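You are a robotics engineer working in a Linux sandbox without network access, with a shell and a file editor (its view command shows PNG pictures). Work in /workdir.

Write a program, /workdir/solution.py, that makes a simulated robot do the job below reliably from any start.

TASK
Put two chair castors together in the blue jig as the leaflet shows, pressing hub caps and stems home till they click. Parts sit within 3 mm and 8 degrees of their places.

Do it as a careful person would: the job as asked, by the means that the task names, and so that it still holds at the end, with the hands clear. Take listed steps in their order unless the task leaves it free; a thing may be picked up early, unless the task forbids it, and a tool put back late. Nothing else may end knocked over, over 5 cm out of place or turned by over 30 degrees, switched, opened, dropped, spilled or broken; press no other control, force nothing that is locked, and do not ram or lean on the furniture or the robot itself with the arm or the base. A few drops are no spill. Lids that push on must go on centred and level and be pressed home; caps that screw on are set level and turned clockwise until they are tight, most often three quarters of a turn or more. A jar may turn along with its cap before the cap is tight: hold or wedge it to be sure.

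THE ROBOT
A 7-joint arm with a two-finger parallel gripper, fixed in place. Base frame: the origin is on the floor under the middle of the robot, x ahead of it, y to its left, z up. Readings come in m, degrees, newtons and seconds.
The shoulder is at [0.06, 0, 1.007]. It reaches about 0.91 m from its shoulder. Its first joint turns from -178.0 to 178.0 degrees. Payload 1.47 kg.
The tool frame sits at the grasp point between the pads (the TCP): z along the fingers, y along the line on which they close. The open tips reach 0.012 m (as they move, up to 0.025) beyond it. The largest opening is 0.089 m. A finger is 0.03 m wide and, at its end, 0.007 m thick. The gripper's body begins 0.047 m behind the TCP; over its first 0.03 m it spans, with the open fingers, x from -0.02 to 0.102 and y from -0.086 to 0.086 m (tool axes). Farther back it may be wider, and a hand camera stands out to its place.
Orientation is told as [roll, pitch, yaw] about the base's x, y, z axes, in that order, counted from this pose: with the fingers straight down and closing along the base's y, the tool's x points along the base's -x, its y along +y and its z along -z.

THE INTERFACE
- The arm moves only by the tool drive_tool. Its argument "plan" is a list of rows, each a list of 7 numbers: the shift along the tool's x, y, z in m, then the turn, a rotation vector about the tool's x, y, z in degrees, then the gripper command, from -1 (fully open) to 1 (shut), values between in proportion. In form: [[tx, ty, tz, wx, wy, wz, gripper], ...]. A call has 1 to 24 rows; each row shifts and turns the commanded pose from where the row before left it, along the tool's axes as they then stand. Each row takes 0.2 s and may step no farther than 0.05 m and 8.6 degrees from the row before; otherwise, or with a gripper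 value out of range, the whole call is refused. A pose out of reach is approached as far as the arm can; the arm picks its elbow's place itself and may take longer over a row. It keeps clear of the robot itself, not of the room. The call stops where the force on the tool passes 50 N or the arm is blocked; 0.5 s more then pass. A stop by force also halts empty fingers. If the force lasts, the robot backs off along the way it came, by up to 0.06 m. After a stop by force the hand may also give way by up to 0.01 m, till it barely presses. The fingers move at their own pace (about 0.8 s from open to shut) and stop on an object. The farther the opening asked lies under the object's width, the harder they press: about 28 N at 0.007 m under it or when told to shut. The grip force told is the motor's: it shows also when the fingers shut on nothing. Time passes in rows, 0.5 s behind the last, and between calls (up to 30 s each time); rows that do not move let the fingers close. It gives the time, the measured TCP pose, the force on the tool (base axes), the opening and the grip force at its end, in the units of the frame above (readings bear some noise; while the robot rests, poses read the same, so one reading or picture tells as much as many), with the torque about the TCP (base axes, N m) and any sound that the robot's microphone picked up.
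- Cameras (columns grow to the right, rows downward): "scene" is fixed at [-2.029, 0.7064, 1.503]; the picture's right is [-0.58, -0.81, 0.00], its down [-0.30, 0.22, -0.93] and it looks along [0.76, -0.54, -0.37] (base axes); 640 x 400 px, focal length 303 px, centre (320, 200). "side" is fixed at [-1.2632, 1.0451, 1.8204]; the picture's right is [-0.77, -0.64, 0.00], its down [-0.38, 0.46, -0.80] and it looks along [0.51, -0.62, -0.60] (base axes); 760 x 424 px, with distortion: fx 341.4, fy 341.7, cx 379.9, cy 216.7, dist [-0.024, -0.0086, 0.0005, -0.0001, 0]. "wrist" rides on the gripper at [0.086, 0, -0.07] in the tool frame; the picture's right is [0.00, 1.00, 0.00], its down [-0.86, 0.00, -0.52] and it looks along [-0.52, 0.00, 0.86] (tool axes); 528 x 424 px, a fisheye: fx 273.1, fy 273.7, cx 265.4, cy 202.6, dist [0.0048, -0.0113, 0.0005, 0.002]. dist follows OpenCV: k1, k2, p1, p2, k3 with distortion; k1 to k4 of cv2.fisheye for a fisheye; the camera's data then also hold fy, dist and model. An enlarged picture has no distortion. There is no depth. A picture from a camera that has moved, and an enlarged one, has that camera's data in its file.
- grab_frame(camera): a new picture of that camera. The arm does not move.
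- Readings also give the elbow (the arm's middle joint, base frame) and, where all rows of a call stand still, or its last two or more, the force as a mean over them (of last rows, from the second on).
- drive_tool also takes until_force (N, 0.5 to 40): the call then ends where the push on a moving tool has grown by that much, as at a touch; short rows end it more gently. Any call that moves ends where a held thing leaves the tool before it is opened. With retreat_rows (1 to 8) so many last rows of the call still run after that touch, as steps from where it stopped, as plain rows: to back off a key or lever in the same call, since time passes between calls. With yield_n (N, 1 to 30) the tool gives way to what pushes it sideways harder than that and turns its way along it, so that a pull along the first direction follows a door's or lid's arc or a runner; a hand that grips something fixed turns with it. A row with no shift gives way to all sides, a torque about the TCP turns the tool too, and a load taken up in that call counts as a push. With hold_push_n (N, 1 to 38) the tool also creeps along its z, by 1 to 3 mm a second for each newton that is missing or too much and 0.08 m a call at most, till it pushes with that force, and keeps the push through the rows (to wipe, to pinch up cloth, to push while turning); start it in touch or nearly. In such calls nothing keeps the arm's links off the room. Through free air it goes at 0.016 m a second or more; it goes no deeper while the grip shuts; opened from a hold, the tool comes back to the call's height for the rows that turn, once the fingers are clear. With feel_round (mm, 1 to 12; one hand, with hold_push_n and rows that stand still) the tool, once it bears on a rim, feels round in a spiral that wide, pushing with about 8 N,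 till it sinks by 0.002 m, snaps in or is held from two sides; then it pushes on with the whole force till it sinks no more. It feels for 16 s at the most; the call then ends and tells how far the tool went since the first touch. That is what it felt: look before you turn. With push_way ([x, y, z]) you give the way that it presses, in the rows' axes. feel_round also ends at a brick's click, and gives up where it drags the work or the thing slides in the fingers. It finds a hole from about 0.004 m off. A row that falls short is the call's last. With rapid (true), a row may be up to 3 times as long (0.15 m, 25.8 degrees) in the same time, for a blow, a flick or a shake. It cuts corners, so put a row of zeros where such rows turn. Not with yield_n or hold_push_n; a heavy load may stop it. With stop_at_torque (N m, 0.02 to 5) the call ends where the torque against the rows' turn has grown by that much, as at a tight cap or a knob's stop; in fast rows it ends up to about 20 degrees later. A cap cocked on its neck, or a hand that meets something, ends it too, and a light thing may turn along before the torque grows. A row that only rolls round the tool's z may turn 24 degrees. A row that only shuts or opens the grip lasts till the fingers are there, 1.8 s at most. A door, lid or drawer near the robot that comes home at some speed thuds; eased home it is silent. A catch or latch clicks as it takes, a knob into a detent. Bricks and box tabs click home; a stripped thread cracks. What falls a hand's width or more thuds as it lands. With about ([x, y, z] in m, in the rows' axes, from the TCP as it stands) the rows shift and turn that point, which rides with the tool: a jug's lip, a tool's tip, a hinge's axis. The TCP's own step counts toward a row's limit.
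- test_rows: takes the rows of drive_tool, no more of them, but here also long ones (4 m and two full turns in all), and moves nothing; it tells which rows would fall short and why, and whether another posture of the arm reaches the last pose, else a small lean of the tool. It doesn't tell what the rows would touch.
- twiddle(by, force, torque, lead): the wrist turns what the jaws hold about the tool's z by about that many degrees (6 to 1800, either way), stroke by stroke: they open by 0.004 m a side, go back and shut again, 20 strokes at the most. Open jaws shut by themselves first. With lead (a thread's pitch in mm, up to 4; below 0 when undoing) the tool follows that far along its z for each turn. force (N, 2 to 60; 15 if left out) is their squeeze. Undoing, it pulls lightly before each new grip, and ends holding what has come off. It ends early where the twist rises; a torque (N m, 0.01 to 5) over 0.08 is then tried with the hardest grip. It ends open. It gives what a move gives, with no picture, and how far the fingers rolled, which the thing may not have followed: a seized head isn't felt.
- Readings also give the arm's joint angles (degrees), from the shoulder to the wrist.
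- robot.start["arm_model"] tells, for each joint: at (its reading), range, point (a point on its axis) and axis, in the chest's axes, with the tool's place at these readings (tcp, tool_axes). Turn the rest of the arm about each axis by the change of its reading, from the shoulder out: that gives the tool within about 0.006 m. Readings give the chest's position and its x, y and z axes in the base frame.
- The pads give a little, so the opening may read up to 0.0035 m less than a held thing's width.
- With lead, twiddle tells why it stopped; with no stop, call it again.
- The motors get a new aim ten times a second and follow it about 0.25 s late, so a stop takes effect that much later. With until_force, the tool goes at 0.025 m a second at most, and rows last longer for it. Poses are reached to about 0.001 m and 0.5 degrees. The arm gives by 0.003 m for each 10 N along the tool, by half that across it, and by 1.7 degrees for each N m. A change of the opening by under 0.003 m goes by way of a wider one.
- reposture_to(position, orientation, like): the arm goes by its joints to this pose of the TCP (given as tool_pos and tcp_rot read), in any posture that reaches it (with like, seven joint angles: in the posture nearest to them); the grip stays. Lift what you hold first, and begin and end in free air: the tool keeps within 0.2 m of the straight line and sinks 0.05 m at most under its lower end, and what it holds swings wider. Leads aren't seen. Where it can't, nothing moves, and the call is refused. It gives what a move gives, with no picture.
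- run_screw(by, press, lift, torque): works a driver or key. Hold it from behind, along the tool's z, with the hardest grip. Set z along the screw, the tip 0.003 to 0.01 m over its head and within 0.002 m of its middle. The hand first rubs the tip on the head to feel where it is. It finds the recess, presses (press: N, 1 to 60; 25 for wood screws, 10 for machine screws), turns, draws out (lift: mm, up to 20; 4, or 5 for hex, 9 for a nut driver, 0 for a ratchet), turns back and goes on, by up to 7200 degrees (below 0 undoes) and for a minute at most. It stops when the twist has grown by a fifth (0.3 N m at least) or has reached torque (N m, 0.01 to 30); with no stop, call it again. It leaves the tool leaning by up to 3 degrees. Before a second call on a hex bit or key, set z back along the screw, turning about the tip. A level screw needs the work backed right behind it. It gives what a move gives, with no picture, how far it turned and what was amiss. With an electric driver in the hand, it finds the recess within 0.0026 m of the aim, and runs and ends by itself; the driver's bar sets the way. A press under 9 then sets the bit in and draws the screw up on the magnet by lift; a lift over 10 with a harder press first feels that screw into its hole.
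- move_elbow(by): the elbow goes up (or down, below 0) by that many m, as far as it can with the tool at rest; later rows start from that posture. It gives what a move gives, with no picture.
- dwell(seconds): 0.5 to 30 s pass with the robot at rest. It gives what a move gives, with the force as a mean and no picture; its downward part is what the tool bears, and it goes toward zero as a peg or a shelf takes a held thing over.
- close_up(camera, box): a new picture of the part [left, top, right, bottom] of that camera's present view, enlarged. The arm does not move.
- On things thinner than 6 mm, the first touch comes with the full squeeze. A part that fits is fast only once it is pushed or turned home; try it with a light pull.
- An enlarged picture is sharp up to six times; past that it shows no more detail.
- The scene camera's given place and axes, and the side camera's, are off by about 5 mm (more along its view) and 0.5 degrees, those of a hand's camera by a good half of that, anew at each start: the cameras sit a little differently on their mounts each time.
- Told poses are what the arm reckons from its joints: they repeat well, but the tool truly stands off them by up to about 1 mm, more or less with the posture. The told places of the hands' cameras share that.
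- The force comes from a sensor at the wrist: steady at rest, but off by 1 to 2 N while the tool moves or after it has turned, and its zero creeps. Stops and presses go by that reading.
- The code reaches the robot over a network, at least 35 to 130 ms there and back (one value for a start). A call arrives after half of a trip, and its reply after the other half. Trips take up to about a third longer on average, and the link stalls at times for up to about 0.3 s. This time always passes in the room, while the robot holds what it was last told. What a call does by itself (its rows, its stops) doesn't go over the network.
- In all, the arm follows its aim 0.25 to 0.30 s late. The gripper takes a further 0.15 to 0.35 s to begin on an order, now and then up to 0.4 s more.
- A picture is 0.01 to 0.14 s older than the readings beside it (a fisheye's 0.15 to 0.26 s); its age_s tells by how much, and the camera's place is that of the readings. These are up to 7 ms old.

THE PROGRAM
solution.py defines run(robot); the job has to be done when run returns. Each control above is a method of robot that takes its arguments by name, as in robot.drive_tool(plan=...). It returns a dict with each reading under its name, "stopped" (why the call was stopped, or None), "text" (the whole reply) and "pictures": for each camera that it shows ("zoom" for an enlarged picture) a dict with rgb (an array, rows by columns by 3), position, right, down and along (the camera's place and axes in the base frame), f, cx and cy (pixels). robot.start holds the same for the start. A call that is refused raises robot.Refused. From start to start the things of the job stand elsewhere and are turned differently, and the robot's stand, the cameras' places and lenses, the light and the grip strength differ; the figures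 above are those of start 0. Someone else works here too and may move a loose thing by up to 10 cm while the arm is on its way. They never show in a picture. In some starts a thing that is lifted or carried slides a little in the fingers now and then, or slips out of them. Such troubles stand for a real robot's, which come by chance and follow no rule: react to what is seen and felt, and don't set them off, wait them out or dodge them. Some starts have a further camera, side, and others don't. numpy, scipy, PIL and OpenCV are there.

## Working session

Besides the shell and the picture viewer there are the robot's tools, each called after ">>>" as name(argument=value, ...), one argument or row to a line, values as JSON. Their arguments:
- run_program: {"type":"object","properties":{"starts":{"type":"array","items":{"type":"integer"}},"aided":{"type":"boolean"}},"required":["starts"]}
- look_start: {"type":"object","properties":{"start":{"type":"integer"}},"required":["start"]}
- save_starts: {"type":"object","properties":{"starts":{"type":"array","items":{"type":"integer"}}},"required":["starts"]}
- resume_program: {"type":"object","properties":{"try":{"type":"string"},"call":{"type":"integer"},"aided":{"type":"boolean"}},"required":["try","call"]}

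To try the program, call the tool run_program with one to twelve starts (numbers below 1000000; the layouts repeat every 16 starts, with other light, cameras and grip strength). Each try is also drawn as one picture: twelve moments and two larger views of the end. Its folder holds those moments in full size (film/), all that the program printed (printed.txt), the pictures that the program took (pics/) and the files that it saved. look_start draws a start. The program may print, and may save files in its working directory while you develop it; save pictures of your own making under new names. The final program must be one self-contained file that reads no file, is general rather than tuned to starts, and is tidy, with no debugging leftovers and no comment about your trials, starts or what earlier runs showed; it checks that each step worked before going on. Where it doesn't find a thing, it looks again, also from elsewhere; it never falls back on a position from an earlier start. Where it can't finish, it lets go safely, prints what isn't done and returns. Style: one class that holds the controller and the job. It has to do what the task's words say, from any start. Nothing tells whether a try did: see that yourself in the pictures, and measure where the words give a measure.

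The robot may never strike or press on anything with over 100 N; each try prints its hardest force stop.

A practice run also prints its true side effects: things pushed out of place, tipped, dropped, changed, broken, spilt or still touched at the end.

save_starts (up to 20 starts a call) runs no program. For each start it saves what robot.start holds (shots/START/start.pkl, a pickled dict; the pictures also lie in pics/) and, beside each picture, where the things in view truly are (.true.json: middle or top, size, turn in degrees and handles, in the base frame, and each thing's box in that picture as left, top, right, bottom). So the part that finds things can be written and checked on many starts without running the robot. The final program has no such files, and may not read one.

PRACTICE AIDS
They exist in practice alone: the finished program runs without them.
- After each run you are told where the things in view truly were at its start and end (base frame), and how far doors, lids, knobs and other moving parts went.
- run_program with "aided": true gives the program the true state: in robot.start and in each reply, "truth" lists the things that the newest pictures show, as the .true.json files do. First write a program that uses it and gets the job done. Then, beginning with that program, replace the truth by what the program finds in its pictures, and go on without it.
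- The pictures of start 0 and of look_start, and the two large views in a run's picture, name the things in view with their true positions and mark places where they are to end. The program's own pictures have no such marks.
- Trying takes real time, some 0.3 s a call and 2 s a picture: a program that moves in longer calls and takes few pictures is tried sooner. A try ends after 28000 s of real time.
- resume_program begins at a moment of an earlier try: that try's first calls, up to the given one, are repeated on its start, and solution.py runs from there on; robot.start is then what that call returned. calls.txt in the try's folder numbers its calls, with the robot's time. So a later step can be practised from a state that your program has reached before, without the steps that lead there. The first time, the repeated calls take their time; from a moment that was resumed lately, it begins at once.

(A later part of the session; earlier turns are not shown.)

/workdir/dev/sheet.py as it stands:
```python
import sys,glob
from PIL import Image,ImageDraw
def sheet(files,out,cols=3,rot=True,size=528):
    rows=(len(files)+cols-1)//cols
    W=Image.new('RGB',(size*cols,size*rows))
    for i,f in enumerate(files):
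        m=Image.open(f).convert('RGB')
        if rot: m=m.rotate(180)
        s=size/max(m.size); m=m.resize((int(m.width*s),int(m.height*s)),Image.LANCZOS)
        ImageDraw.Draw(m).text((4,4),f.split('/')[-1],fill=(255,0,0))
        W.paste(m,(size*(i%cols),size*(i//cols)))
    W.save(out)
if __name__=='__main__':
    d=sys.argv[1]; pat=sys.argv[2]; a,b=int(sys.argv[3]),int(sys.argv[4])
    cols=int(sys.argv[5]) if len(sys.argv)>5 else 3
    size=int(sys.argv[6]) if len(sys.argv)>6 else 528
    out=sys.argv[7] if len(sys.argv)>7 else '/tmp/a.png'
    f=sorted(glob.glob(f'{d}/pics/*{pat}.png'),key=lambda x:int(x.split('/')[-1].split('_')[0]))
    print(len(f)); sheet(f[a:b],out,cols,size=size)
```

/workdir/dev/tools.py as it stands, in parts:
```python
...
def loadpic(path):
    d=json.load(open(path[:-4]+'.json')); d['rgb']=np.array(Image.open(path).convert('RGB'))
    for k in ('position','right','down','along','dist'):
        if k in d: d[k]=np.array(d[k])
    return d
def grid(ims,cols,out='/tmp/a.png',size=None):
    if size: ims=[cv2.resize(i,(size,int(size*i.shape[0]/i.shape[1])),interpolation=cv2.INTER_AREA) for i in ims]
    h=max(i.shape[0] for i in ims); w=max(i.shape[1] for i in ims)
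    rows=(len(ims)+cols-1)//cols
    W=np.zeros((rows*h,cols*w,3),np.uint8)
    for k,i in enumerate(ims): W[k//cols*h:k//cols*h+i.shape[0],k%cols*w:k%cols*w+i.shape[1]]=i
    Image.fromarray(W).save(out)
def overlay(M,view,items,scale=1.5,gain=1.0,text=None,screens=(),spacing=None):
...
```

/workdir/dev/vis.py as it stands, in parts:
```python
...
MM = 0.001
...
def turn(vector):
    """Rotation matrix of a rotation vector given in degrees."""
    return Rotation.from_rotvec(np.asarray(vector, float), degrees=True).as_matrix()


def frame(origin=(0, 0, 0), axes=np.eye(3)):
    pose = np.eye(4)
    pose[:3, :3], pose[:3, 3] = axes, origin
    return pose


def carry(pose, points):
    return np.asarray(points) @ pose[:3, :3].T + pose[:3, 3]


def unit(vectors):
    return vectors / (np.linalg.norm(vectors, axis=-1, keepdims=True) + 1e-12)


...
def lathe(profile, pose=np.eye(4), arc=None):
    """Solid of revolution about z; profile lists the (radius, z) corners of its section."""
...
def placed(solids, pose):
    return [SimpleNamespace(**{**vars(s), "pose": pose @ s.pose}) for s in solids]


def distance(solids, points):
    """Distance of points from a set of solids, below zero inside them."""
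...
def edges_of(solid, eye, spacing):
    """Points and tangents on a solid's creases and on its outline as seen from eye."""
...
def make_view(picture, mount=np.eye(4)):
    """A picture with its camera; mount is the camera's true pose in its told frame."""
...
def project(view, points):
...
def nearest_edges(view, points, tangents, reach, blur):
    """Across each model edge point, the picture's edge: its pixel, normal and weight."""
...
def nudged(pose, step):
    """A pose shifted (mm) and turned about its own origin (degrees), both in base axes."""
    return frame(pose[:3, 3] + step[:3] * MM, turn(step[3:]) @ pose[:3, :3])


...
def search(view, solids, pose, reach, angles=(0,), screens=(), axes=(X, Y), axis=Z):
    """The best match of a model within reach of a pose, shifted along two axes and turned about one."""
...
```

```bash
cd /workdir; cat dev/v0.py; cat /tmp/t9.py; cat /tmp/t6.py; cat /tmp/tab.py; cat dev/e4.py
```

```text
import numpy as np, cv2
from scipy.spatial.transform import Rotation as Rot
class View:
    def __init__(s,pic,cal=np.zeros(6)):
        s.pic=pic; s.rgb=pic['rgb']
        A=np.column_stack([pic['right'],pic['down'],pic['along']])
        s.A0=Rot.from_matrix(A).as_matrix(); s.p0=np.array(pic['position'])
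        s.f=pic['f']; s.fy=pic.get('fy',s.f); s.c=np.array([pic['cx'],pic['cy']])
        s.k=pic['dist'] if pic.get('model')=='fisheye' else None
        s.set(cal)
    def set(s,cal):
        s.A=s.A0@Rot.from_rotvec(cal[3:]).as_matrix(); s.p=s.p0+s.A0@cal[:3]
    def project(s,P):
        d=(np.asarray(P)-s.p)@s.A
        if s.k is None: return d[...,:2]/d[...,2:]*[s.f,s.fy]+s.c-0.5
        r=np.hypot(d[...,0],d[...,1])+1e-12; th=np.arctan2(r,d[...,2]); t2=th*th; k=s.k
        td=th*(1+t2*(k[0]+t2*(k[1]+t2*(k[2]+t2*k[3]))))
        return d[...,:2]*(td/r)[...,None]*[s.f,s.fy]+s.c-0.5
    def ray(s,px):
        m=(np.asarray(px,float)+0.5-s.c)/[s.f,s.fy]
        if s.k is not None:
            r=np.linalg.norm(m,axis=-1,keepdims=True)+1e-12; th=r.copy(); k=s.k
            for _ in range(5):
                t2=th*th; th=r/(1+t2*(k[0]+t2*(k[1]+t2*(k[2]+t2*k[3]))))
            m=m*np.tan(th)/r
        d=np.concatenate([m,np.ones(m.shape[:-1]+(1,))],-1)@s.A.T
        return d/np.linalg.norm(d,axis=-1,keepdims=True)
    def on_plane(s,px,z):
        d=s.ray(px); return s.p+d*((z-s.p[2])/d[...,2])[...,None]
def hand_mask(shape):
    m=np.zeros(shape[:2],np.uint8)
    left=np.array([[130,228],[168,228],[185,290],[170,350],[264,362],[264,424],[0,424],[0,360],[60,305],[95,290]])
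    for poly in (left,left*[-1,1]+[528,0]): cv2.fillPoly(m,[poly.astype(np.int32)],1)
    return m>0
def find_jig(view,z=0.744,res=0.004):
    g=np.arange(-0.6,0.6,res)
    X,Y=np.meshgrid(g+view.p[0],g+view.p[1])
    px=view.project(np.dstack([X,Y,np.full_like(X,z)])).astype(np.float32)
    L=np.log(cv2.GaussianBlur(view.rgb.astype(np.float32),(0,0),1.0)+4)
    b=L[...,2]-L[...,0]
    b-=np.median(b[395:420,200:330])
    h,w=b.shape; yy,xx=np.mgrid[:h,:w]
    ok=~hand_mask(b.shape)&(np.hypot(xx-view.c[0],yy-view.c[1])<285)
    blue=np.where(ok,np.where(b>0.3,1.0,-1.0),0).astype(np.float32)
    top=cv2.remap(blue,px[...,0],px[...,1],cv2.INTER_LINEAR,borderValue=0)
    best=(-9,)
    n=int(0.16/res); k=np.arange(-n,n+1)*res; kx,ky=np.meshgrid(k,k)
    for a in np.radians(np.arange(0,180,3)):
        u=np.abs(kx*np.cos(a)+ky*np.sin(a)); v=np.abs(-kx*np.sin(a)+ky*np.cos(a))
        inner=(u<0.12)&(v<0.06); ring=(u<0.136)&(v<0.076)&~inner
        K=(inner/inner.sum()-0.5*ring/ring.sum()).astype(np.float32)
        S=cv2.filter2D(top,-1,K,borderType=cv2.BORDER_CONSTANT)
        i=np.unravel_index(S.argmax(),S.shape)
        if S[i]>best[0]: best=(S[i],X[i],Y[i],a)
    return best,top
import sys; sys.path.insert(0,'/workdir/dev')
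from tools import *
from vis import *
import vis
CAL=pickle.load(open('dev/cal.pkl','rb'))
M=frame([0.08624,0,-0.0700],Rotation.from_euler('xyz',[-31.14,0,90],degrees=True).as_matrix())
def tipz(gap):
    s=35.465-(88.9-gap)/2; return 12+np.sqrt(55**2-s*s)-42.04
def pads(gap,a=14.6,dz=1.4,L=37.3):
    t=tipz(gap)-dz; P=[];T=[]
    for sg in(-1,1):
        y=sg*gap/2
        for p,q in (((-a,y,t-4),(-a,y,t-L+4)),((a,y,t-4),(a,y,t-L+4)),((-a+4,y,t),(a-4,y,t)),((-a+4,y,t-L),(a-4,y,t-L))):
            p=np.array(p);q=np.array(q); P.append(p+(q-p)*np.linspace(0,1,40)[:,None]); T.append(np.tile(unit(q-p),(40,1)))
    return np.vstack(P)*MM,np.vstack(T)
res={}
for s in CAL:
    log=pickle.load(open(f'runs/006_start{s}/log.pkl','rb'))
    es=[e for e in log if e['tag'][0]=='fing' and e['tag'][1]==-1]
    views=[make_view(e['pic']) for e in es]; gap=es[0]['st']['finger_gap']/MM
    x=np.r_[CAL[s][0][:3,3]/MM,Rotation.from_matrix(CAL[s][0][:3,:3]).as_rotvec(degrees=True),14.6,1.4,37.3]
    x0=x.copy()
    for free in (9,6):
      if free==6: x[6:]=[14.6,1.4,37.3]
      for reach in (10,6,3,2):
        P,T=pads(gap,*x[6:]); F=[]
        for v in views:
            v.pose=M@frame(x[:3]*MM,turn(x[3:6])); F.append(nearest_edges(v,P,T,reach,1.0))
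        def r(y):
            y=np.r_[y,x[free:]]
            P,T=pads(gap,*y[6:]); o=[]
            for v,(px,n,w) in zip(views,F):
                v.pose=M@frame(y[:3]*MM,turn(y[3:6])); o.append(((project(v,P)-px)*n).sum(1)*np.sqrt(w))
            return np.concatenate(o+[(y[7:8]-1.4)*100])
        sol=least_squares(r,x[:free],loss='cauchy',f_scale=0.3*reach); x[:free]=sol.x
      print(s,free,'diff',x[:6]-x0[:6],x[6:],np.median(abs(sol.fun[sol.fun!=0])), [f[2].reshape(8,40).mean(1) for f in F] if free==6 else '')
ims=[]
for s in (14,):
    log=pickle.load(open(f'runs/006_start{s}/log.pkl','rb'))
    for e in log:
        if e['tag'][0]!='fing' or e['tag'][2]!=1 or e['tag'][1] not in (-1,0,0.6,0.8): continue
        v=make_view(e['pic']); v.pose=M@CAL[s][0]; gap=e['st']['finger_gap']/MM
        gy=np.arange(-5,35,0.1); gz=np.arange(-70,5,0.1)
        P=np.stack(np.broadcast_arrays(16.0,gap/2+gy[None,:],tipz(gap)+gz[:,None]),-1)*MM
        im=np.clip(sample(v.rgb,project(v,P))*2.2,0,255).astype(np.uint8)
        for x in range(0,35,5): im[::5,int((x+5)*10)]=(255,0,0)
        for z in range(-60,1,10): im[int((z+70)*10),::5]=(255,0,0)
        ims.append(im)
grid(ims,4)
import sys; sys.path.insert(0,'/workdir/dev')
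from tools import *
from vis import *
import vis
SC=[(a*113,b*51) for a in(-1,1) for b in (-1,1)]
screw=lathe([(0,0),(4.0,0),(0,0.3)])
CAL={}
for s,J in ((0,(-0.12,0.698)),(4,(-0.07,0.548)),(8,(-0.07,0.698)),(1,(-0.02,0.598)),(2,(-0.17,0.598)),(14,(-0.17,0.548))):
    log=[e for e in pickle.load(open(f'runs/006_start{s}/log.pkl','rb')) if e['tag'][0]!='fing']
    J=frame(J[0]*U+J[1]*V+0.747*Z,turn(Z*-45))
    obs=[];ims=[]
    for e in log:
        v=make_view(e['pic']); k=e['tag'][1]; a,b=SC[k]
        c=J@frame([a*MM,b*MM,0])
        c=search(v,[screw],c,0.009)
        c,q=refine([v],[screw],c,[2,2,0,0,0,0])
        px=project(v,c[:3,3]); i,j=np.clip(px.astype(int),70,528-70)
        im=overlay(vis,v,[([screw],c)],1,1.3)[::-1,::-1]; im=im[j-70:j+70,i-70:i+70].copy(); cv2.putText(im,'%.2f'%q,(3,15),0,0.5,(255,0,0),1); ims.append(im)
        if q>0.4: obs.append((v,k,px,e))
    if s==8: grid(ims,12)
    def fit(obs):
        def res(x):
            M=frame(x[:3]*MM,turn(x[3:6])); out=[]
            for v,k,px,e in obs:
                v.pose=v.told@M
                P=carry(J,(np.r_[SC[k],0]+x[6+3*k:9+3*k])*MM)
                out.append((project(v,P)-px)*pixel_size(v,P)/MM)
            return np.concatenate(out)
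        return least_squares(res,np.zeros(18),loss='soft_l1',f_scale=0.3)
    r=fit(obs); print('start',s,len(obs),'mount',r.x[:6],'rms',r.fun.std()); P=np.c_[SC,np.zeros(4)]+r.x[6:].reshape(4,3); print(P.ravel(), np.array([np.linalg.norm(P[0]-P[2]),np.linalg.norm(P[1]-P[3]),np.linalg.norm(P[0]-P[1]),np.linalg.norm(P[2]-P[3])]))
    CAL[s]=(frame(r.x[:3]*MM,turn(r.x[3:6])),carry(J,P*MM))
    f=r.fun.reshape(-1,2)
    if s in (0,8):
      for e in log[::4]: print('  ',e['tag'][0],np.array([f[i] for i,o in enumerate(obs) if o[3]['tag'][0]==e['tag'][0]]).ravel())
pickle.dump(CAL,open('dev/cal.pkl','wb'))
import pickle,json,numpy as np
for s in range(16):
    T={}
    for c in ('wrist','side','scene'):
        t=json.load(open(f'shots/{s}/pics/000_{c}.true.json'))
        for x in t['things']: T[(x['name'],tuple(x['centre']))]=x
    a=np.radians(-45); u=np.array([np.cos(a),np.sin(a)]); v=np.array([-u[1],u[0]])
    print('start',s)
    for k in sorted(T):
        x=T[k]; c=np.array(x['centre'])
        print('   %-22s u %6.3f v %6.3f z %5.3f yaw %6.1f tilt %s'%(x['name'],c[:2]@u,c[:2]@v,c[2],x['yaw'],x['tilt']), x['size'], {a:b for a,b in x.items() if a not in('name','centre','size','yaw','tilt','foot_top_z','box')})
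def run(robot):
    b=B(robot)
    (sc,x,y,a),_=find_jig(View(robot.start['pictures']['wrist']))
    J=np.array([x,y,0.746])
    log=[]
    def still(): b.last=robot.dwell(seconds=0.8)
    def rec(tag,r):
        pic=list(r['pictures'].values())[0]
        log.append(dict(tag=tag,pic=pic,st={k:v for k,v in b.last.items() if k not in('pictures','truth')}))
    def at(p,R,g=None):
        b.go(p,R,g); still()
    def screws(tag):
        for k,(a,c) in enumerate([(a,c) for a in(-1,1) for c in (-1,1)]):
            rec((tag,k),zoom_at(b,J+a*0.113*U+c*0.051*V,0.02))
    b.go(J+[0,0,0.25],rpy2R([0,0,0]))
    for yaw in (0,-70,-135,-200,-270):
        at(J+[0,0,0.14],rpy2R([0,0,yaw])); screws(('yaw',yaw))
    b.go(J+[0,0,0.16],rpy2R([0,0,-200]))
    R=rpy2R([0,0,-135])
    for h in (0.25,):
        at(J+[0,0,h],R); screws(('h',h))
    for nm,ax in (('U',U*30),('V',V*22),('-V',-V*22)):
        T=Rot.from_rotvec(ax,degrees=True).as_matrix()
        at(J-V*0.04+T@[0,0,0.14],T@R); screws(('tilt',nm))
    T=Rot.from_rotvec(U*25,degrees=True).as_matrix()
    at(J+V*0.06+[0,0,0.09],T@R)
    for g in (-1,-0.5,-0.25,0,0.35,0.6,0.8):
        b.g=g; b.last=robot.drive_tool(plan=[[0,0,0,0,0,0,g]]); still()
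        gap=b.last['finger_gap']
        for sgn in (-1,1):
            rec(('fing',g,sgn),zoom_at(b,b.p+b.R@[0,sgn*(gap/2+0.003),0.005],0.026))
    b.save('log',log)
```

View /workdir/start0/pics/000_wrist.png

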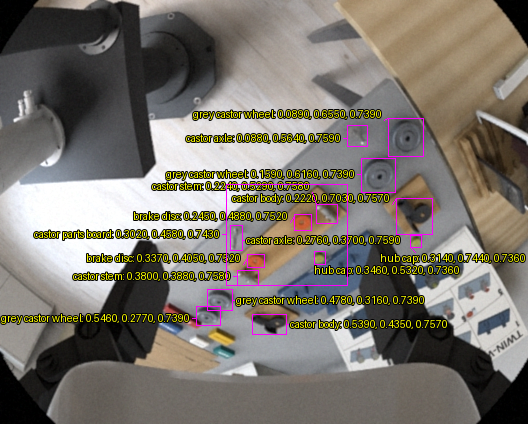

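```bash
cd /workdir; python dev/sheet.py runs/003_start0 zoom 20 100 4 400 /tmp/a.png; ls runs/003_start0/pics | head -80; cat shots/0/pics/000_wrist.true.json | head -60; python /tmp/tab.py | head -24
```

```text
24
000_scene.json
000_scene.png
000_side.json
000_side.png
000_wrist.json
000_wrist.png
005_wrist.json
005_wrist.png
006_zoom.json
006_zoom.png
007_zoom.json
007_zoom.png
008_zoom.json
008_zoom.png
009_zoom.json
009_zoom.png
010_zoom.json
010_zoom.png
011_zoom.json
011_zoom.png
012_zoom.json
012_zoom.png
013_zoom.json
013_zoom.png
014_zoom.json
014_zoom.png
015_zoom.json
015_zoom.png
021_zoom.json
021_zoom.png
027_zoom.json
027_zoom.png
033_zoom.json
033_zoom.png
039_zoom.json
039_zoom.png
045_zoom.json
045_zoom.png
051_zoom.json
051_zoom.png
057_zoom.json
057_zoom.png
063_zoom.json
063_zoom.png
069_zoom.json
069_zoom.png
075_zoom.json
075_zoom.png
081_zoom.json
081_zoom.png
087_zoom.json
087_zoom.png
093_zoom.json
093_zoom.png
099_zoom.json
099_zoom.png
{"time_s": 0.0, "things": [{"name": "castor axle", "centre": [0.088, 0.564, 0.759], "size": [0.022, 0.022, 0.058], "yaw": -103.0, "tilt": 0, "foot_top_z": [0.73, 0.788], "box": [347, 125, 367, 146]}, {"name": "grey castor wheel", "centre": [0.159, 0.616, 0.739], "size": [0.055, 0.055, 0.018], "yaw": -40.0, "tilt": 0, "foot_top_z": [0.73, 0.748], "box": [361, 158, 395, 192]}, {"name": "grey castor wheel", "centre": [0.089, 0.655, 0.739], "size": [0.055, 0.055, 0.018], "yaw": 135.0, "tilt": 0, "foot_top_z": [0.73, 0.748], "box": [388, 118, 423, 156]}, {"name": "castor body", "centre": [0.222, 0.703, 0.757], "size": [0.053, 0.027, 0.079], "yaw": -45.0, "tilt": 90, "foot_top_z": [0.744, 0.771], "box": [396, 198, 432, 234]}, {"name": "brake disc", "centre": [0.245, 0.488, 0.752], "size": [0.03, 0.03, 0.005], "yaw":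 -42.0, "tilt": 0, "foot_top_z": [0.75, 0.755], "box": [294, 214, 311, 230]}, {"name": "castor axle", "centre": [0.276, 0.37, 0.759], "size": [0.022, 0.022, 0.058], "yaw": -28.0, "tilt": 0, "foot_top_z": [0.73, 0.788], "box": [230, 225, 242, 250]}, {"name": "grey castor wheel", "centre": [0.478, 0.316, 0.739], "size": [0.055, 0.055, 0.018], "yaw": 136.0, "tilt": 0, "foot_top_z": [0.73, 0.748], "box": [207, 289, 232, 310]}, {"name": "grey castor wheel", "centre": [0.546, 0.277, 0.739], "size": [0.055, 0.055, 0.018], "yaw": 48.0, "tilt": 0, "foot_top_z": [0.73, 0.748], "box": [196, 306, 220, 325]}, {"name": "castor body", "centre": [0.539, 0.435, 0.757], "size": [0.053, 0.027, 0.079], "yaw": -42.0, "tilt": 90, "foot_top_z": [0.744, 0.771], "box": [252, 314, 286, 334]}, {"name": "brake disc", "centre": [0.337, 0.405, 0.752], "size": [0.03, 0.03, 0.005], "yaw": -42.0, "tilt": 0, "foot_top_z": [0.75, 0.755], "box": [247, 254, 264, 267]}, {"name": "hub cap", "centre": [0.314, 0.744, 0.736], "size": [0.022, 0.022, 0.012], "yaw": -144.0, "tilt": 0, "foot_top_z": [0.73, 0.742], "box": [410, 235, 421, 247]}, {"name": "castor stem", "centre": [0.224, 0.529, 0.758], "size": [0.016, 0.016, 0.046], "yaw": -42.0, "tilt": 90, "foot_top_z": [0.75, 0.766], "box": [316, 204, 337, 223]}, {"name": "hub cap", "centre": [0.346, 0.532, 0.736], "size": [0.022, 0.022, 0.012], "yaw": 38.0, "tilt": 0, "foot_top_z": [0.73, 0.742], "box": [314, 251, 325, 264]}, {"name": "castor stem", "centre": [0.38, 0.388, 0.758], "size": [0.016, 0.016, 0.046], "yaw": -42.0, "tilt": 90, "foot_top_z": [0.75, 0.766], "box": [237, 270, 258, 285]}, {"name": "castor parts board", "centre": [0.302, 0.458, 0.743], "size": [0.25, 0.08, 0.027], "yaw": -42.0, "tilt": 0, "foot_top_z": [0.73, 0.757], "box": [226, 184, 347, 285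]}]}start 0
   brake disc             u -0.172 v  0.518 z 0.752 yaw  -42.0 tilt 0 [0.03, 0.03, 0.005] {}
   brake disc             u -0.048 v  0.525 z 0.752 yaw  -42.0 tilt 0 [0.03, 0.03, 0.005] {}
   castor axle            u -0.337 v  0.461 z 0.759 yaw -103.0 tilt 0 [0.022, 0.022, 0.058] {}
   castor axle            u -0.066 v  0.457 z 0.759 yaw  -28.0 tilt 0 [0.022, 0.022, 0.058] {}
   castor body            u -0.340 v  0.654 z 0.757 yaw  -45.0 tilt 90 [0.053, 0.027, 0.079] {}
   castor body            u  0.074 v  0.689 z 0.757 yaw  -42.0 tilt 90 [0.053, 0.027, 0.079] {}
   castor parts board     u -0.110 v  0.537 z 0.743 yaw  -42.0 tilt 0 [0.25, 0.08, 0.027] {}
   castor stem            u -0.216 v  0.532 z 0.758 yaw  -42.0 tilt 90 [0.016, 0.016, 0.046] {}
   castor stem            u -0.006 v  0.543 z 0.758 yaw  -42.0 tilt 90 [0.016, 0.016, 0.046] {}
   grey castor wheel      u -0.400 v  0.526 z 0.739 yaw  135.0 tilt 0 [0.055, 0.055, 0.018] {}
   grey castor wheel      u -0.323 v  0.548 z 0.739 yaw  -40.0 tilt 0 [0.055, 0.055, 0.018] {}
   grey castor wheel      u  0.115 v  0.561 z 0.739 yaw  136.0 tilt 0 [0.055, 0.055, 0.018] {}
   grey castor wheel      u  0.190 v  0.582 z 0.739 yaw   48.0 tilt 0 [0.055, 0.055, 0.018] {}
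   hub cap                u -0.304 v  0.748 z 0.736 yaw -144.0 tilt 0 [0.022, 0.022, 0.012] {}
   hub cap                u -0.132 v  0.621 z 0.736 yaw   38.0 tilt 0 [0.022, 0.022, 0.012] {}
start 1
   body rest              u  0.217 v  0.551 z 0.745 yaw  -46.0 tilt 0 [0.09, 0.106, 0.03] {}
   brake disc             u -0.082 v  0.417 z 0.752 yaw  -45.0 tilt 0 [0.03, 0.03, 0.005] {}
   brake disc             u  0.042 v  0.417 z 0.752 yaw  -45.0 tilt 0 [0.03, 0.03, 0.005] {}
   castor axle            u -0.267 v  0.365 z 0.759 yaw   55.0 tilt 0 [0.022, 0.022, 0.058] {}
   castor axle            u -0.128 v  0.501 z 0.759 yaw   57.0 tilt 0 [0.022, 0.022, 0.058] {}
   castor body            u -0.262 v  0.662 z 0.757 yaw  -51.0 tilt 90 [0.053, 0.027, 0.079] {}
   castor body            u  0.218 v  0.544 z 0.757 yaw  -46.0 tilt 90 [0.053, 0.027, 0.079] {}Traceback (most recent call last):
  File "/tmp/tab.py", line 11, in <module>
    print('   %-22s u %6.3f v %6.3f z %5.3f yaw %6.1f tilt %s'%(x['name'],c[:2]@u,c[:2]@v,c[2],x['yaw'],x['tilt']), x['size'], {a:b for a,b in x.items() if a not in('name','centre','size','yaw','tilt','foot_top_z','box')})
    ~~~~~^^^^^^^^^^^^^^^^^^^^^^^^^^^^^^^^^^^^^^^^^^^^^^^^^^^^^^^^^^^^^^^^^^^^^^^^^^^^^^^^^^^^^^^^^^^^^^^^^^^^^^^^^^^^^^^^^^^^^^^^^^^^^^^^^^^^^^^^^^^^^^^^^^^^^^^^^^^^^^^^^^^^^^^^^^^^^^^^^^^^^^^^^^^^^^^^^^^^^^^^^^^^^^^^^^^^^
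BrokenPipeError: [Errno 32] Broken pipe
```

```bash
cd /workdir; cat > /tmp/s.py <<'E'
import sys; sys.path.insert(0,'/workdir/dev')
from tools import *
ims=[]
for n in (21,27,33,39,45,51,57,63,69,75,81,87,93,99):
    p=loadpic(f'runs/003_start0/pics/{n:03d}_zoom.png'); im=np.ascontiguousarray(np.clip(p['rgb'][::-1,::-1]*1.3,0,255).astype(np.uint8)); cv2.putText(im,str(n),(5,30),0,1,(255,0,0),2); ims.append(im)
grid(ims,4,size=400)
E
python /tmp/s.py
```

```text
(no output)
```

View /tmp/a.png

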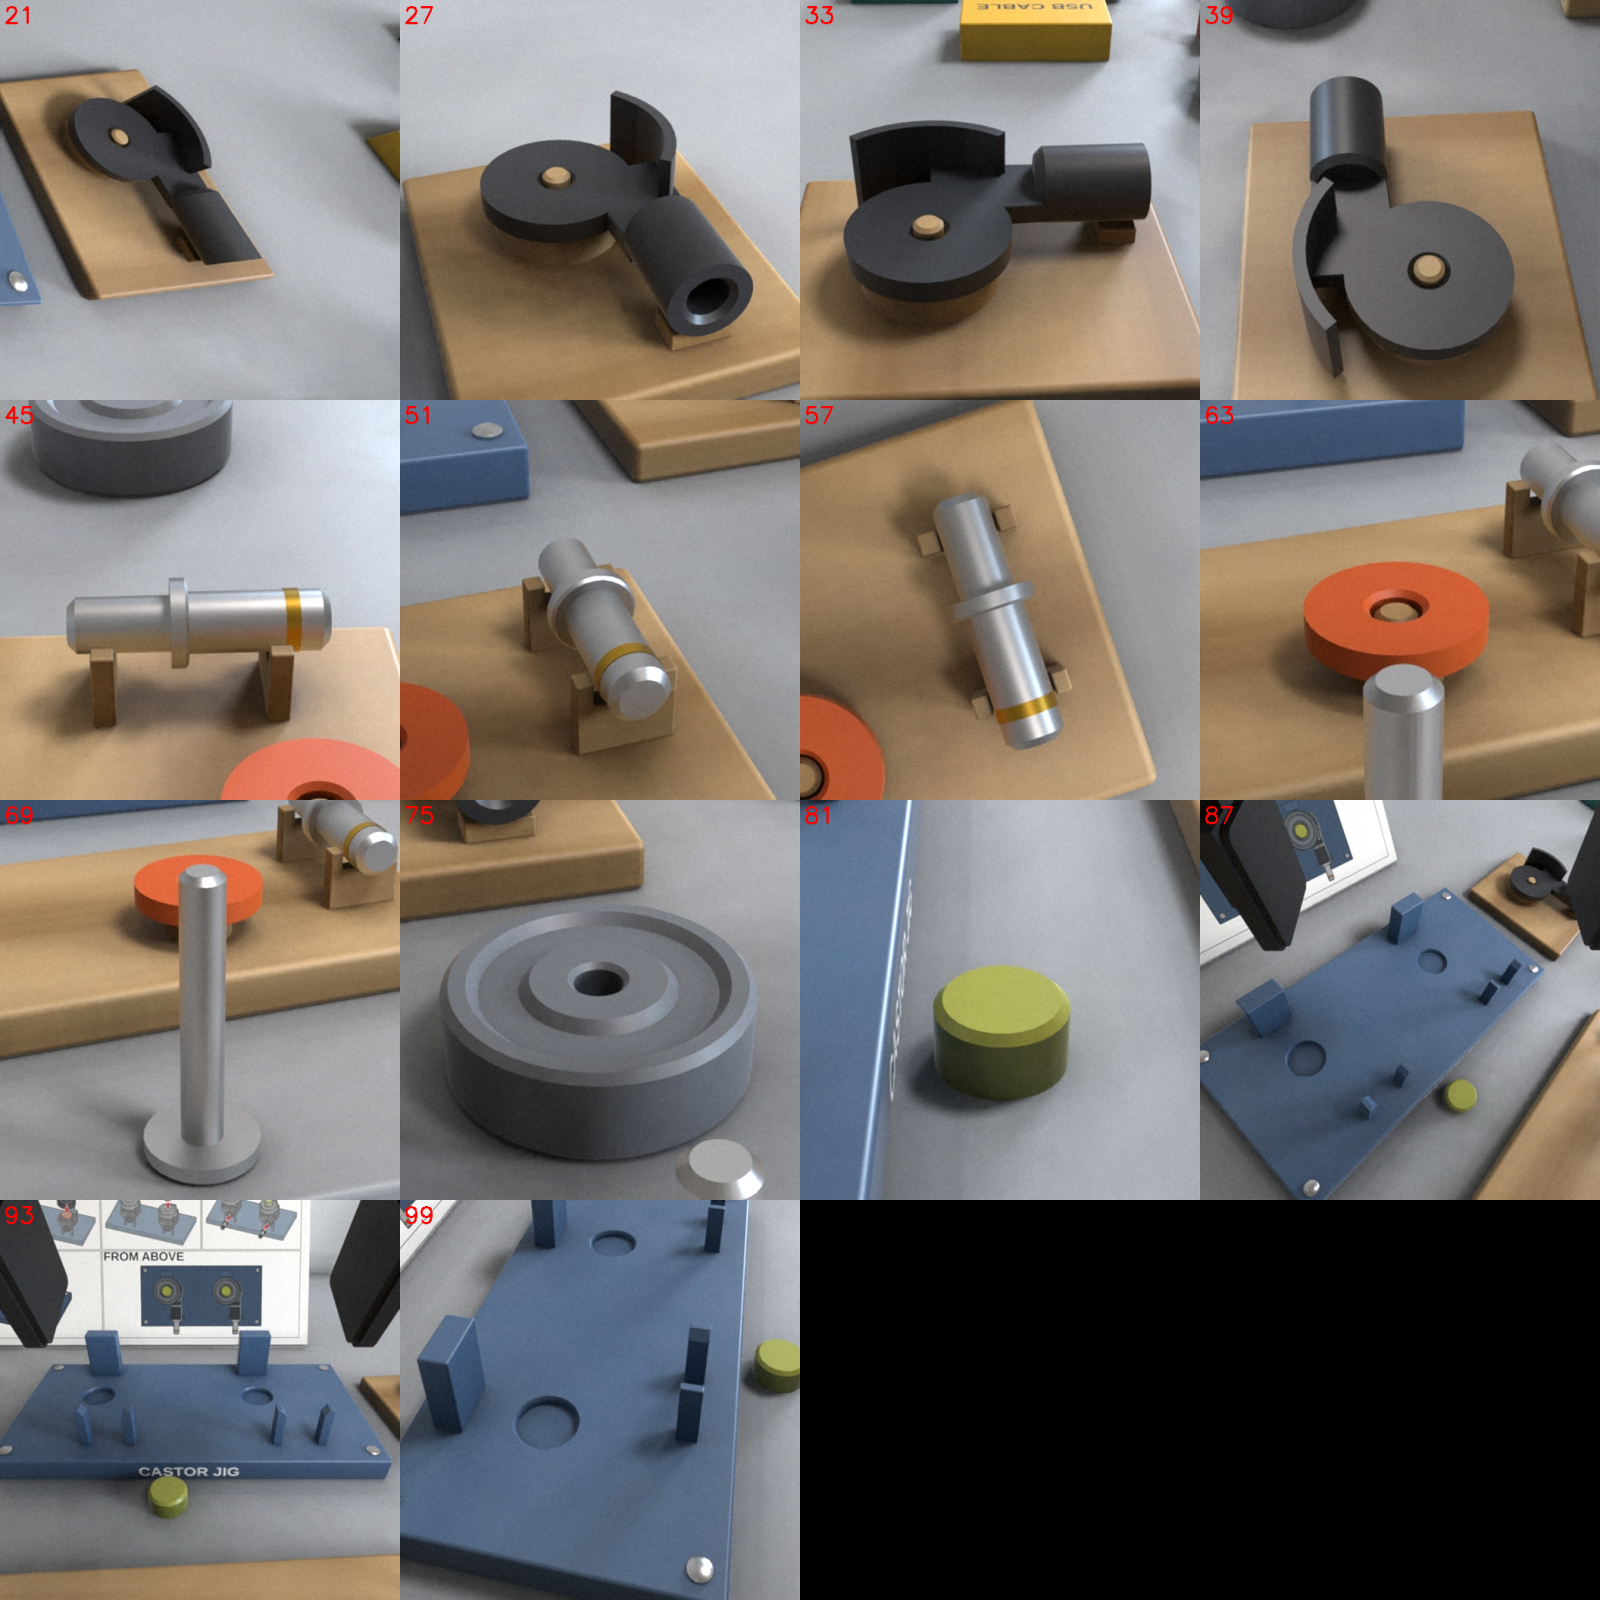

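```bash
cd /workdir; cat > dev/fitpar.py <<'E'
import sys; sys.path.insert(0,'/workdir/dev')
from tools import *
from vis import *
import vis
CAL=pickle.load(open('/workdir/dev/cal.pkl','rb'))
def v3(n): return make_view(loadpic(f'/workdir/runs/003_start0/pics/{n:03d}_zoom.png'),CAL[0][0])
def alledges(solids,eye,sp):
    return [np.vstack(a) for a in zip(*(edges_of(s,eye,sp) for s in solids))]
def fitpar(views,fn,par,free,poses,slack,reaches=(8,6,4,3,2,2),sp=0.5*MM,prior=2.0,screens=()):
    """poses: one per view (same object=shared). par dict."""
    par=dict(par); p0=dict(par)
    uniq=[]; idx=[]
    for p in poses:
        for k,q in enumerate(uniq):
            if q is p: idx.append(k); break
        else: uniq.append(p); idx.append(len(uniq)-1)
    nf=len(free); x=np.zeros(nf+6*len(uniq)); sl=np.r_[np.full(nf,prior),np.tile(np.maximum(slack,1e-3),len(uniq))]
    def build(x): return fn(SimpleNamespace(**{**p0,**{k:p0[k]+x[i] for i,k in enumerate(free)}}))
    def pose(x,k): return nudged(uniq[idx[k]],x[nf+6*idx[k]:nf+6*idx[k]+6])
    for reach in reaches:
        S=build(x); data=[]
        for k,v in enumerate(views):
            T=pose(x,k); eye=carry(np.linalg.inv(T),v.pose[:3,3])
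            P,t=alledges(S,eye,sp)
            near=np.r_[0,np.geomspace(0.4*MM,70*MM,50)]
            rays=P[:,None]+unit(eye-P)[:,None]*near[:,None]
            m=distance(S,rays).min(1)>-0.12*MM
            if screens: m&=distance(placed(screens,np.linalg.inv(T)),rays).min(1)>0
            px,n,w=nearest_edges(v,carry(T,P[m]),t[m]@T[:3,:3].T,reach,1.0)
            data.append((eye,m,px,n,w,P))
        dP=[]
        for i in range(nf):
            d=np.zeros(len(x)); d[i]=1e-4; S2=build(x+d)
            row=[]
            for eye,m,px,n,w,P in data:
                P2=alledges(S2,eye,sp)[0]
                row.append((P2-P)/1e-4 if P2.shape==P.shape else P*0)
            dP.append(row)
        x0=x.copy()
        def miss(y):
            o=[]
            for k,(v,(eye,m,px,n,w,P)) in enumerate(zip(views,data)):
                Q=P+sum(dP[i][k]*(y[i]-x0[i]) for i in range(nf))
                o.append(((project(v,carry(pose(y,k),Q[m]))-px)*n).sum(1))
            return np.concatenate(o)
        W=np.concatenate([d[4] for d in data])
        for _ in range(5):
            r=miss(x); Jm=np.column_stack([(miss(x+d)-r)/0.01 for d in np.eye(len(x))*0.01])
            w=0.1*W/(1+(r/(0.3*reach))**2)**2
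            x=x-np.linalg.solve(Jm.T*w@Jm+np.diag(sl**-2.),Jm.T@(w*r)+x/sl**2)
    r=miss(x)
    print('q %.2f'%np.mean(W*(abs(r)<1.2)),{k:round(p0[k]+x[i],2) for i,k in enumerate(free)}); print(x[nf:].reshape(-1,6))
    return build(x),[pose(x,k) for k in range(len(views))],{**p0,**{k:p0[k]+x[i] for i,k in enumerate(free)}}
E
cat > /tmp/m1.py <<'E'
import sys; sys.path.insert(0,'/workdir/dev')
from fitpar import *
ims=[]
def do(ns,fn,par,free,pos,slack=[5,5,0,0,0,0]):
    vs=[v3(n) for n in ns]; S=fn(SimpleNamespace(**par))
    T=search(vs[0],S,frame(pos),0.006)
    S,Ts,p=fitpar(vs,fn,par,free,[T]*len(vs),slack)
    for v,T in zip(vs,Ts): ims.append(overlay(vis,v,[(S,T)],1.5,1.3,spacing=1*MM))
axle=lambda p:[lathe([(0,0),(p.R-p.c0,0),(p.R,p.c0),(p.R,p.h-p.c1),(p.R-p.c1,p.h),(p.r,p.h),(p.r,p.H-p.cz),(p.rt,p.H),(0,p.H)])]
do([69],axle,dict(R=11,c0=.6,c1=.1,h=4,r=4,H=58,cz=1.5,rt=2.8),['R','c0','h','r','H','cz','rt'],[0.276,0.37,0.73])
wheel=lambda p:[lathe([(p.b,0),(p.R-p.c,0),(p.R,p.c),(p.R,18-p.c),(p.R-p.c,18),(p.r1,18),(p.r2,18-p.d),(p.r3,18-p.d),(p.r4,18),(p.b1,18),(p.b,18-p.bz)])]
do([75],wheel,dict(b=4.3,R=27.5,c=1.5,r1=23.5,r2=22,d=2,r3=13,r4=11,b1=5.3,bz=1),['b','R','c','r1','r2','d','r3','r4','b1','bz'],[0.159,0.616,0.73])
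cap=lambda p:[lathe([(0,0),(p.R-p.c0,0),(p.R,p.c0),(p.R,p.H-p.c),(p.r,p.H),(0,p.H)])]
do([81],cap,dict(R=11,c0=0.5,c=1.5,r=9.5,H=12),['R','c0','c','r','H'],[0.346,0.532,0.73])
disc=lambda p:[lathe([(p.b,0),(p.R,0),(p.R,p.H),(p.b1,p.H),(p.b,p.H-p.bz)])]
do([63],disc,dict(R=15,H=5,b=4.3,b1=5.3,bz=1),['R','H','b','b1','bz'],[0.337,0.405,0.75])
grid(ims,2)
E
python /tmp/m1.py
```

```text
q 0.80 {'R': np.float64(11.1), 'c0': np.float64(0.12), 'h': np.float64(3.88), 'r': np.float64(4.02), 'H': np.float64(57.56), 'cz': np.float64(1.3), 'rt': np.float64(2.88)}
[[ 0.48  0.32 -0.   -0.   -0.   -0.  ]]
q 0.78 {'b': np.float64(4.25), 'R': np.float64(27.53), 'c': np.float64(1.5), 'r1': np.float64(22.98), 'r2': np.float64(20.98), 'd': np.float64(1.96), 'r3': np.float64(14.0), 'r4': np.float64(12.0), 'b1': np.float64(5.37), 'bz': np.float64(0.99)}
[[ 0.17 -0.03  0.   -0.   -0.    0.  ]]
q 0.95 {'R': np.float64(10.94), 'c0': np.float64(-0.05), 'c': np.float64(1.6), 'r': np.float64(9.5), 'H': np.float64(11.99)}
[[ 0.29 -0.21  0.    0.   -0.    0.  ]]
q 0.86 {'R': np.float64(15.01), 'H': np.float64(5.03), 'b': np.float64(4.25), 'b1': np.float64(5.35), 'bz': np.float64(0.99)}
[[-0.13 -0.06 -0.   -0.   -0.    0.  ]]
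```

View /tmp/a.png

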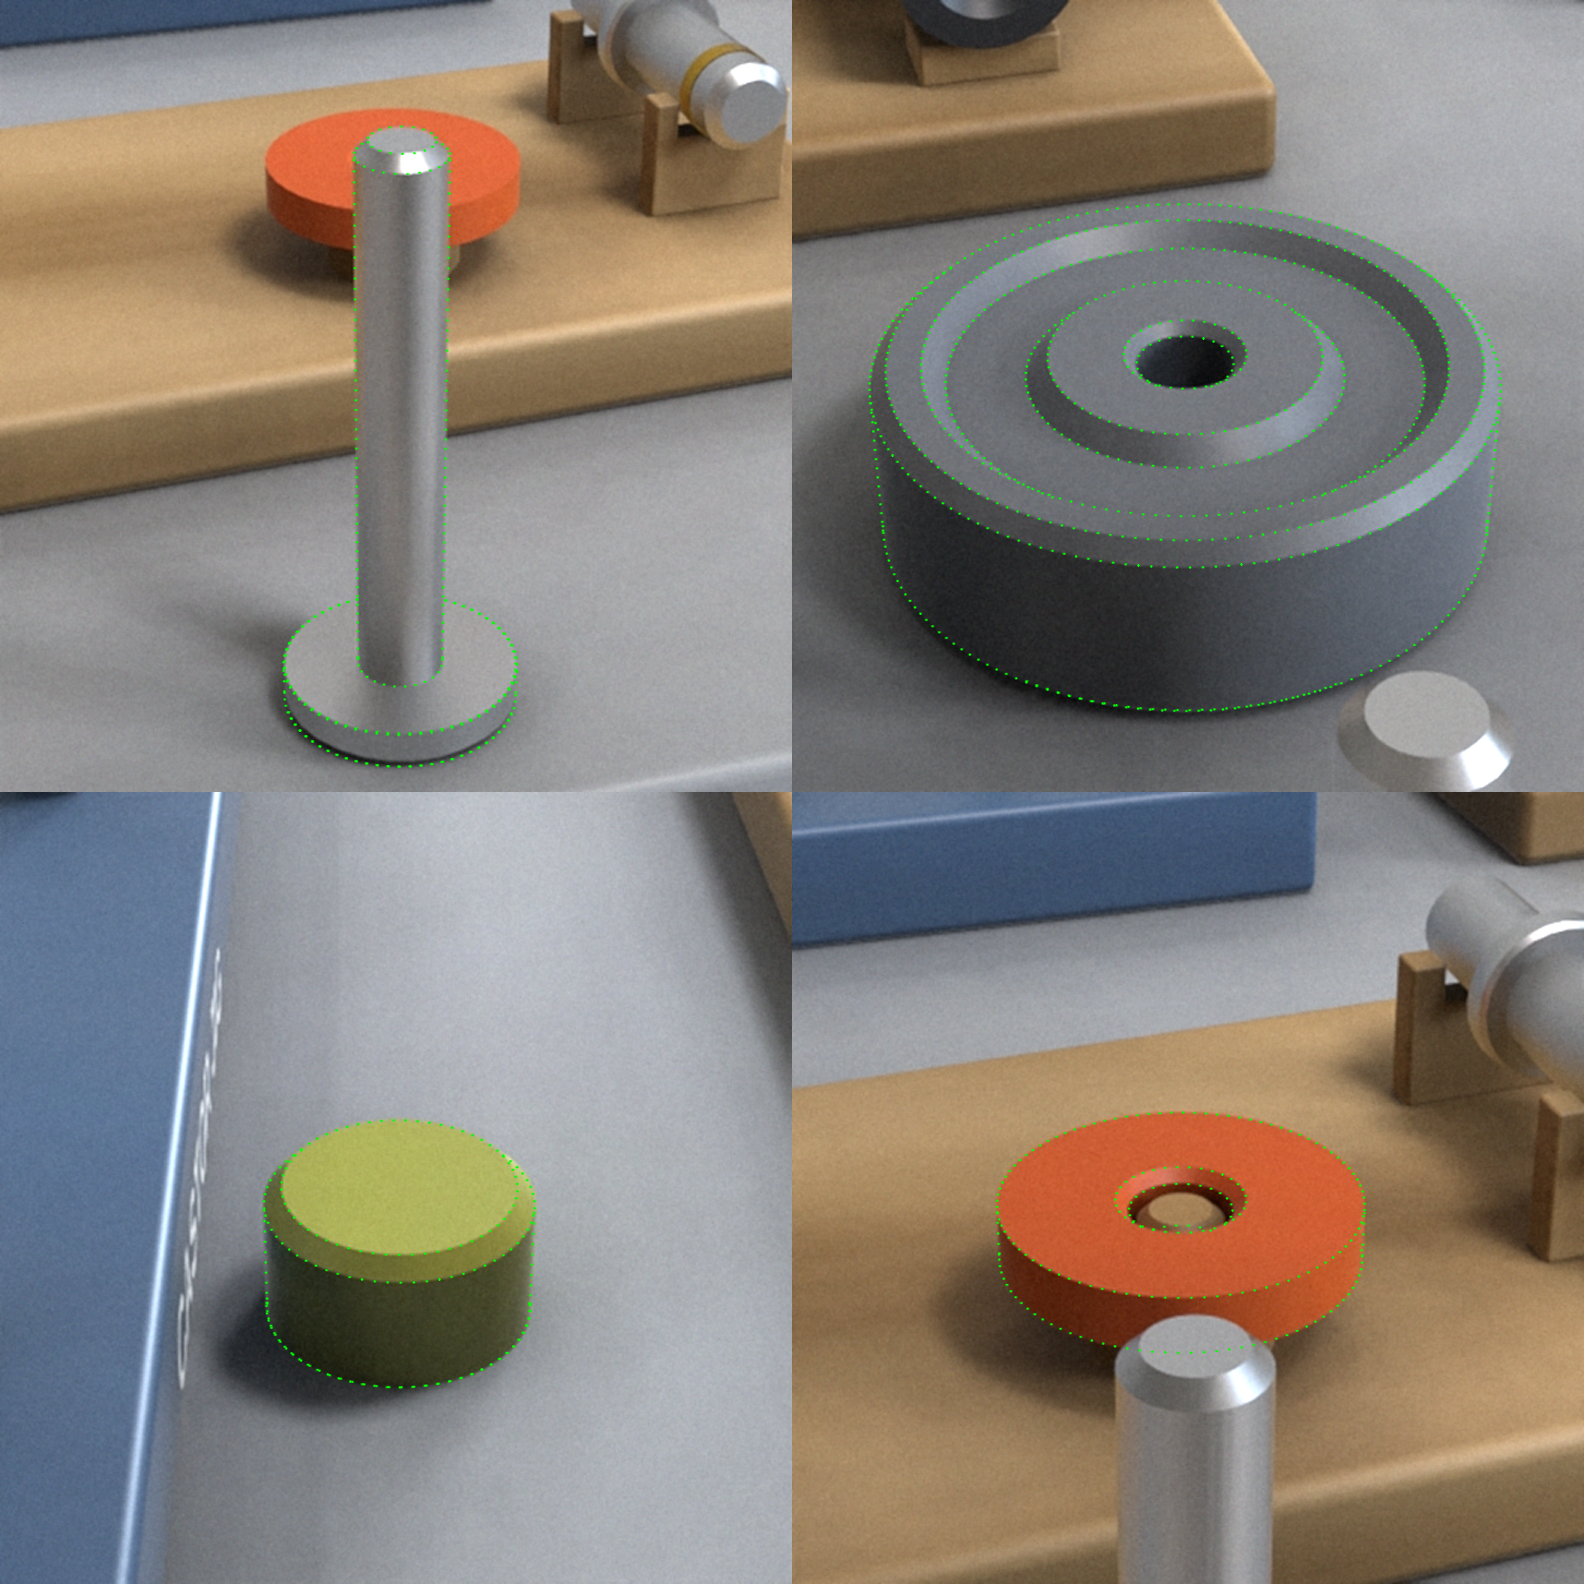

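```bash
cd /workdir; cat > /tmp/m2.py <<'E'
import sys; sys.path.insert(0,'/workdir/dev')
from fitpar import *
ims=[]
ALONG=turn(X*-90)  # z -> +y
stem=lambda p:[lathe([(0,-p.L2),(p.r2-p.c2,-p.L2),(p.r2,-p.L2+p.c2),(p.r2,-p.g1),(p.r2,-p.g0),(p.r2,-p.t),(p.R,-p.t),(p.R,0),(p.r1,0),(p.r1,p.L1-p.c1),(p.r1-p.c1,p.L1),(0,p.L1)],frame(axes=ALONG))]
par=dict(L2=28,r2=5.5,c2=1.5,g1=23,g0=20.5,t=3,R=8,r1=5,L1=18,c1=1.2)
vs=[v3(n) for n in (45,51,57)]
T=frame([0.38,0.388,0.758],turn(Z*-42))@frame([0,0.005,0])
T=search(vs[2],stem(SimpleNamespace(**par)),T,0.005)
S,Ts,p=fitpar(vs,stem,par,list(par),[T]*3,[3,3,3,2,2,2])
print(Ts[0][:3,3]*1000)
for v,T in zip(vs,Ts): ims.append(overlay(vis,v,[(S,T)],1.5,1.3,spacing=1*MM))
grid(ims,2)
def body(p):
    return [lathe([(p.b,0),(p.R,0),(p.R,p.t),(p.b1,p.t),(p.b,p.t-1)]),
      lathe([(p.h0,p.z0),(p.h1,p.z0),(p.h1,p.z1),(p.h0,p.z1)],arc=(p.a0,p.a1)),
      lathe([(p.sb1,-p.e),(p.sr,-p.e),(p.sr,-p.f-p.sc),(p.sr-p.sc,-p.f),(0,-p.f),(0,-p.f-3),(p.sb,-p.f-3),(p.sb,-p.e+1.2)],frame(np.array([p.sx,0,p.sz])*MM,ALONG)),
      box((p.n0,-p.f,0),(p.n1,p.n2,p.t))]
par=dict(b=4.25,R=21,t=8,b1=5.3,h0=29,h1=32,z0=-9.5,z1=17.5,a0=-35,a1=35,sb1=6.5,e=58,sr=10,f=32,sc=2,sb=5.3,sx=20,sz=4,n0=12,n1=28,n2=0)
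vs=[v3(n) for n in (21,27,33,39)]
T=frame([0.539,0.435,0.7535],turn(Z*-42))@frame([-0.0055,0.0185,0])
S=body(SimpleNamespace(**par))
ims=[overlay(vis,v,[(S,T)],1.5,2,spacing=1*MM) for v in vs]
grid(ims,2,'/tmp/b.png')
E
python /tmp/m2.py
```

```text
q 0.58 {'L2': np.float64(27.9), 'r2': np.float64(5.61), 'c2': np.float64(1.61), 'g1': np.float64(22.52), 'g0': np.float64(19.85), 't': np.float64(2.65), 'R': np.float64(8.14), 'r1': np.float64(5.05), 'L1': np.float64(17.86), 'c1': np.float64(1.18)}
[[ 0.09 -0.03  0.15  0.26 -0.24 -0.18]]
[382.69 392.94 758.15]
```

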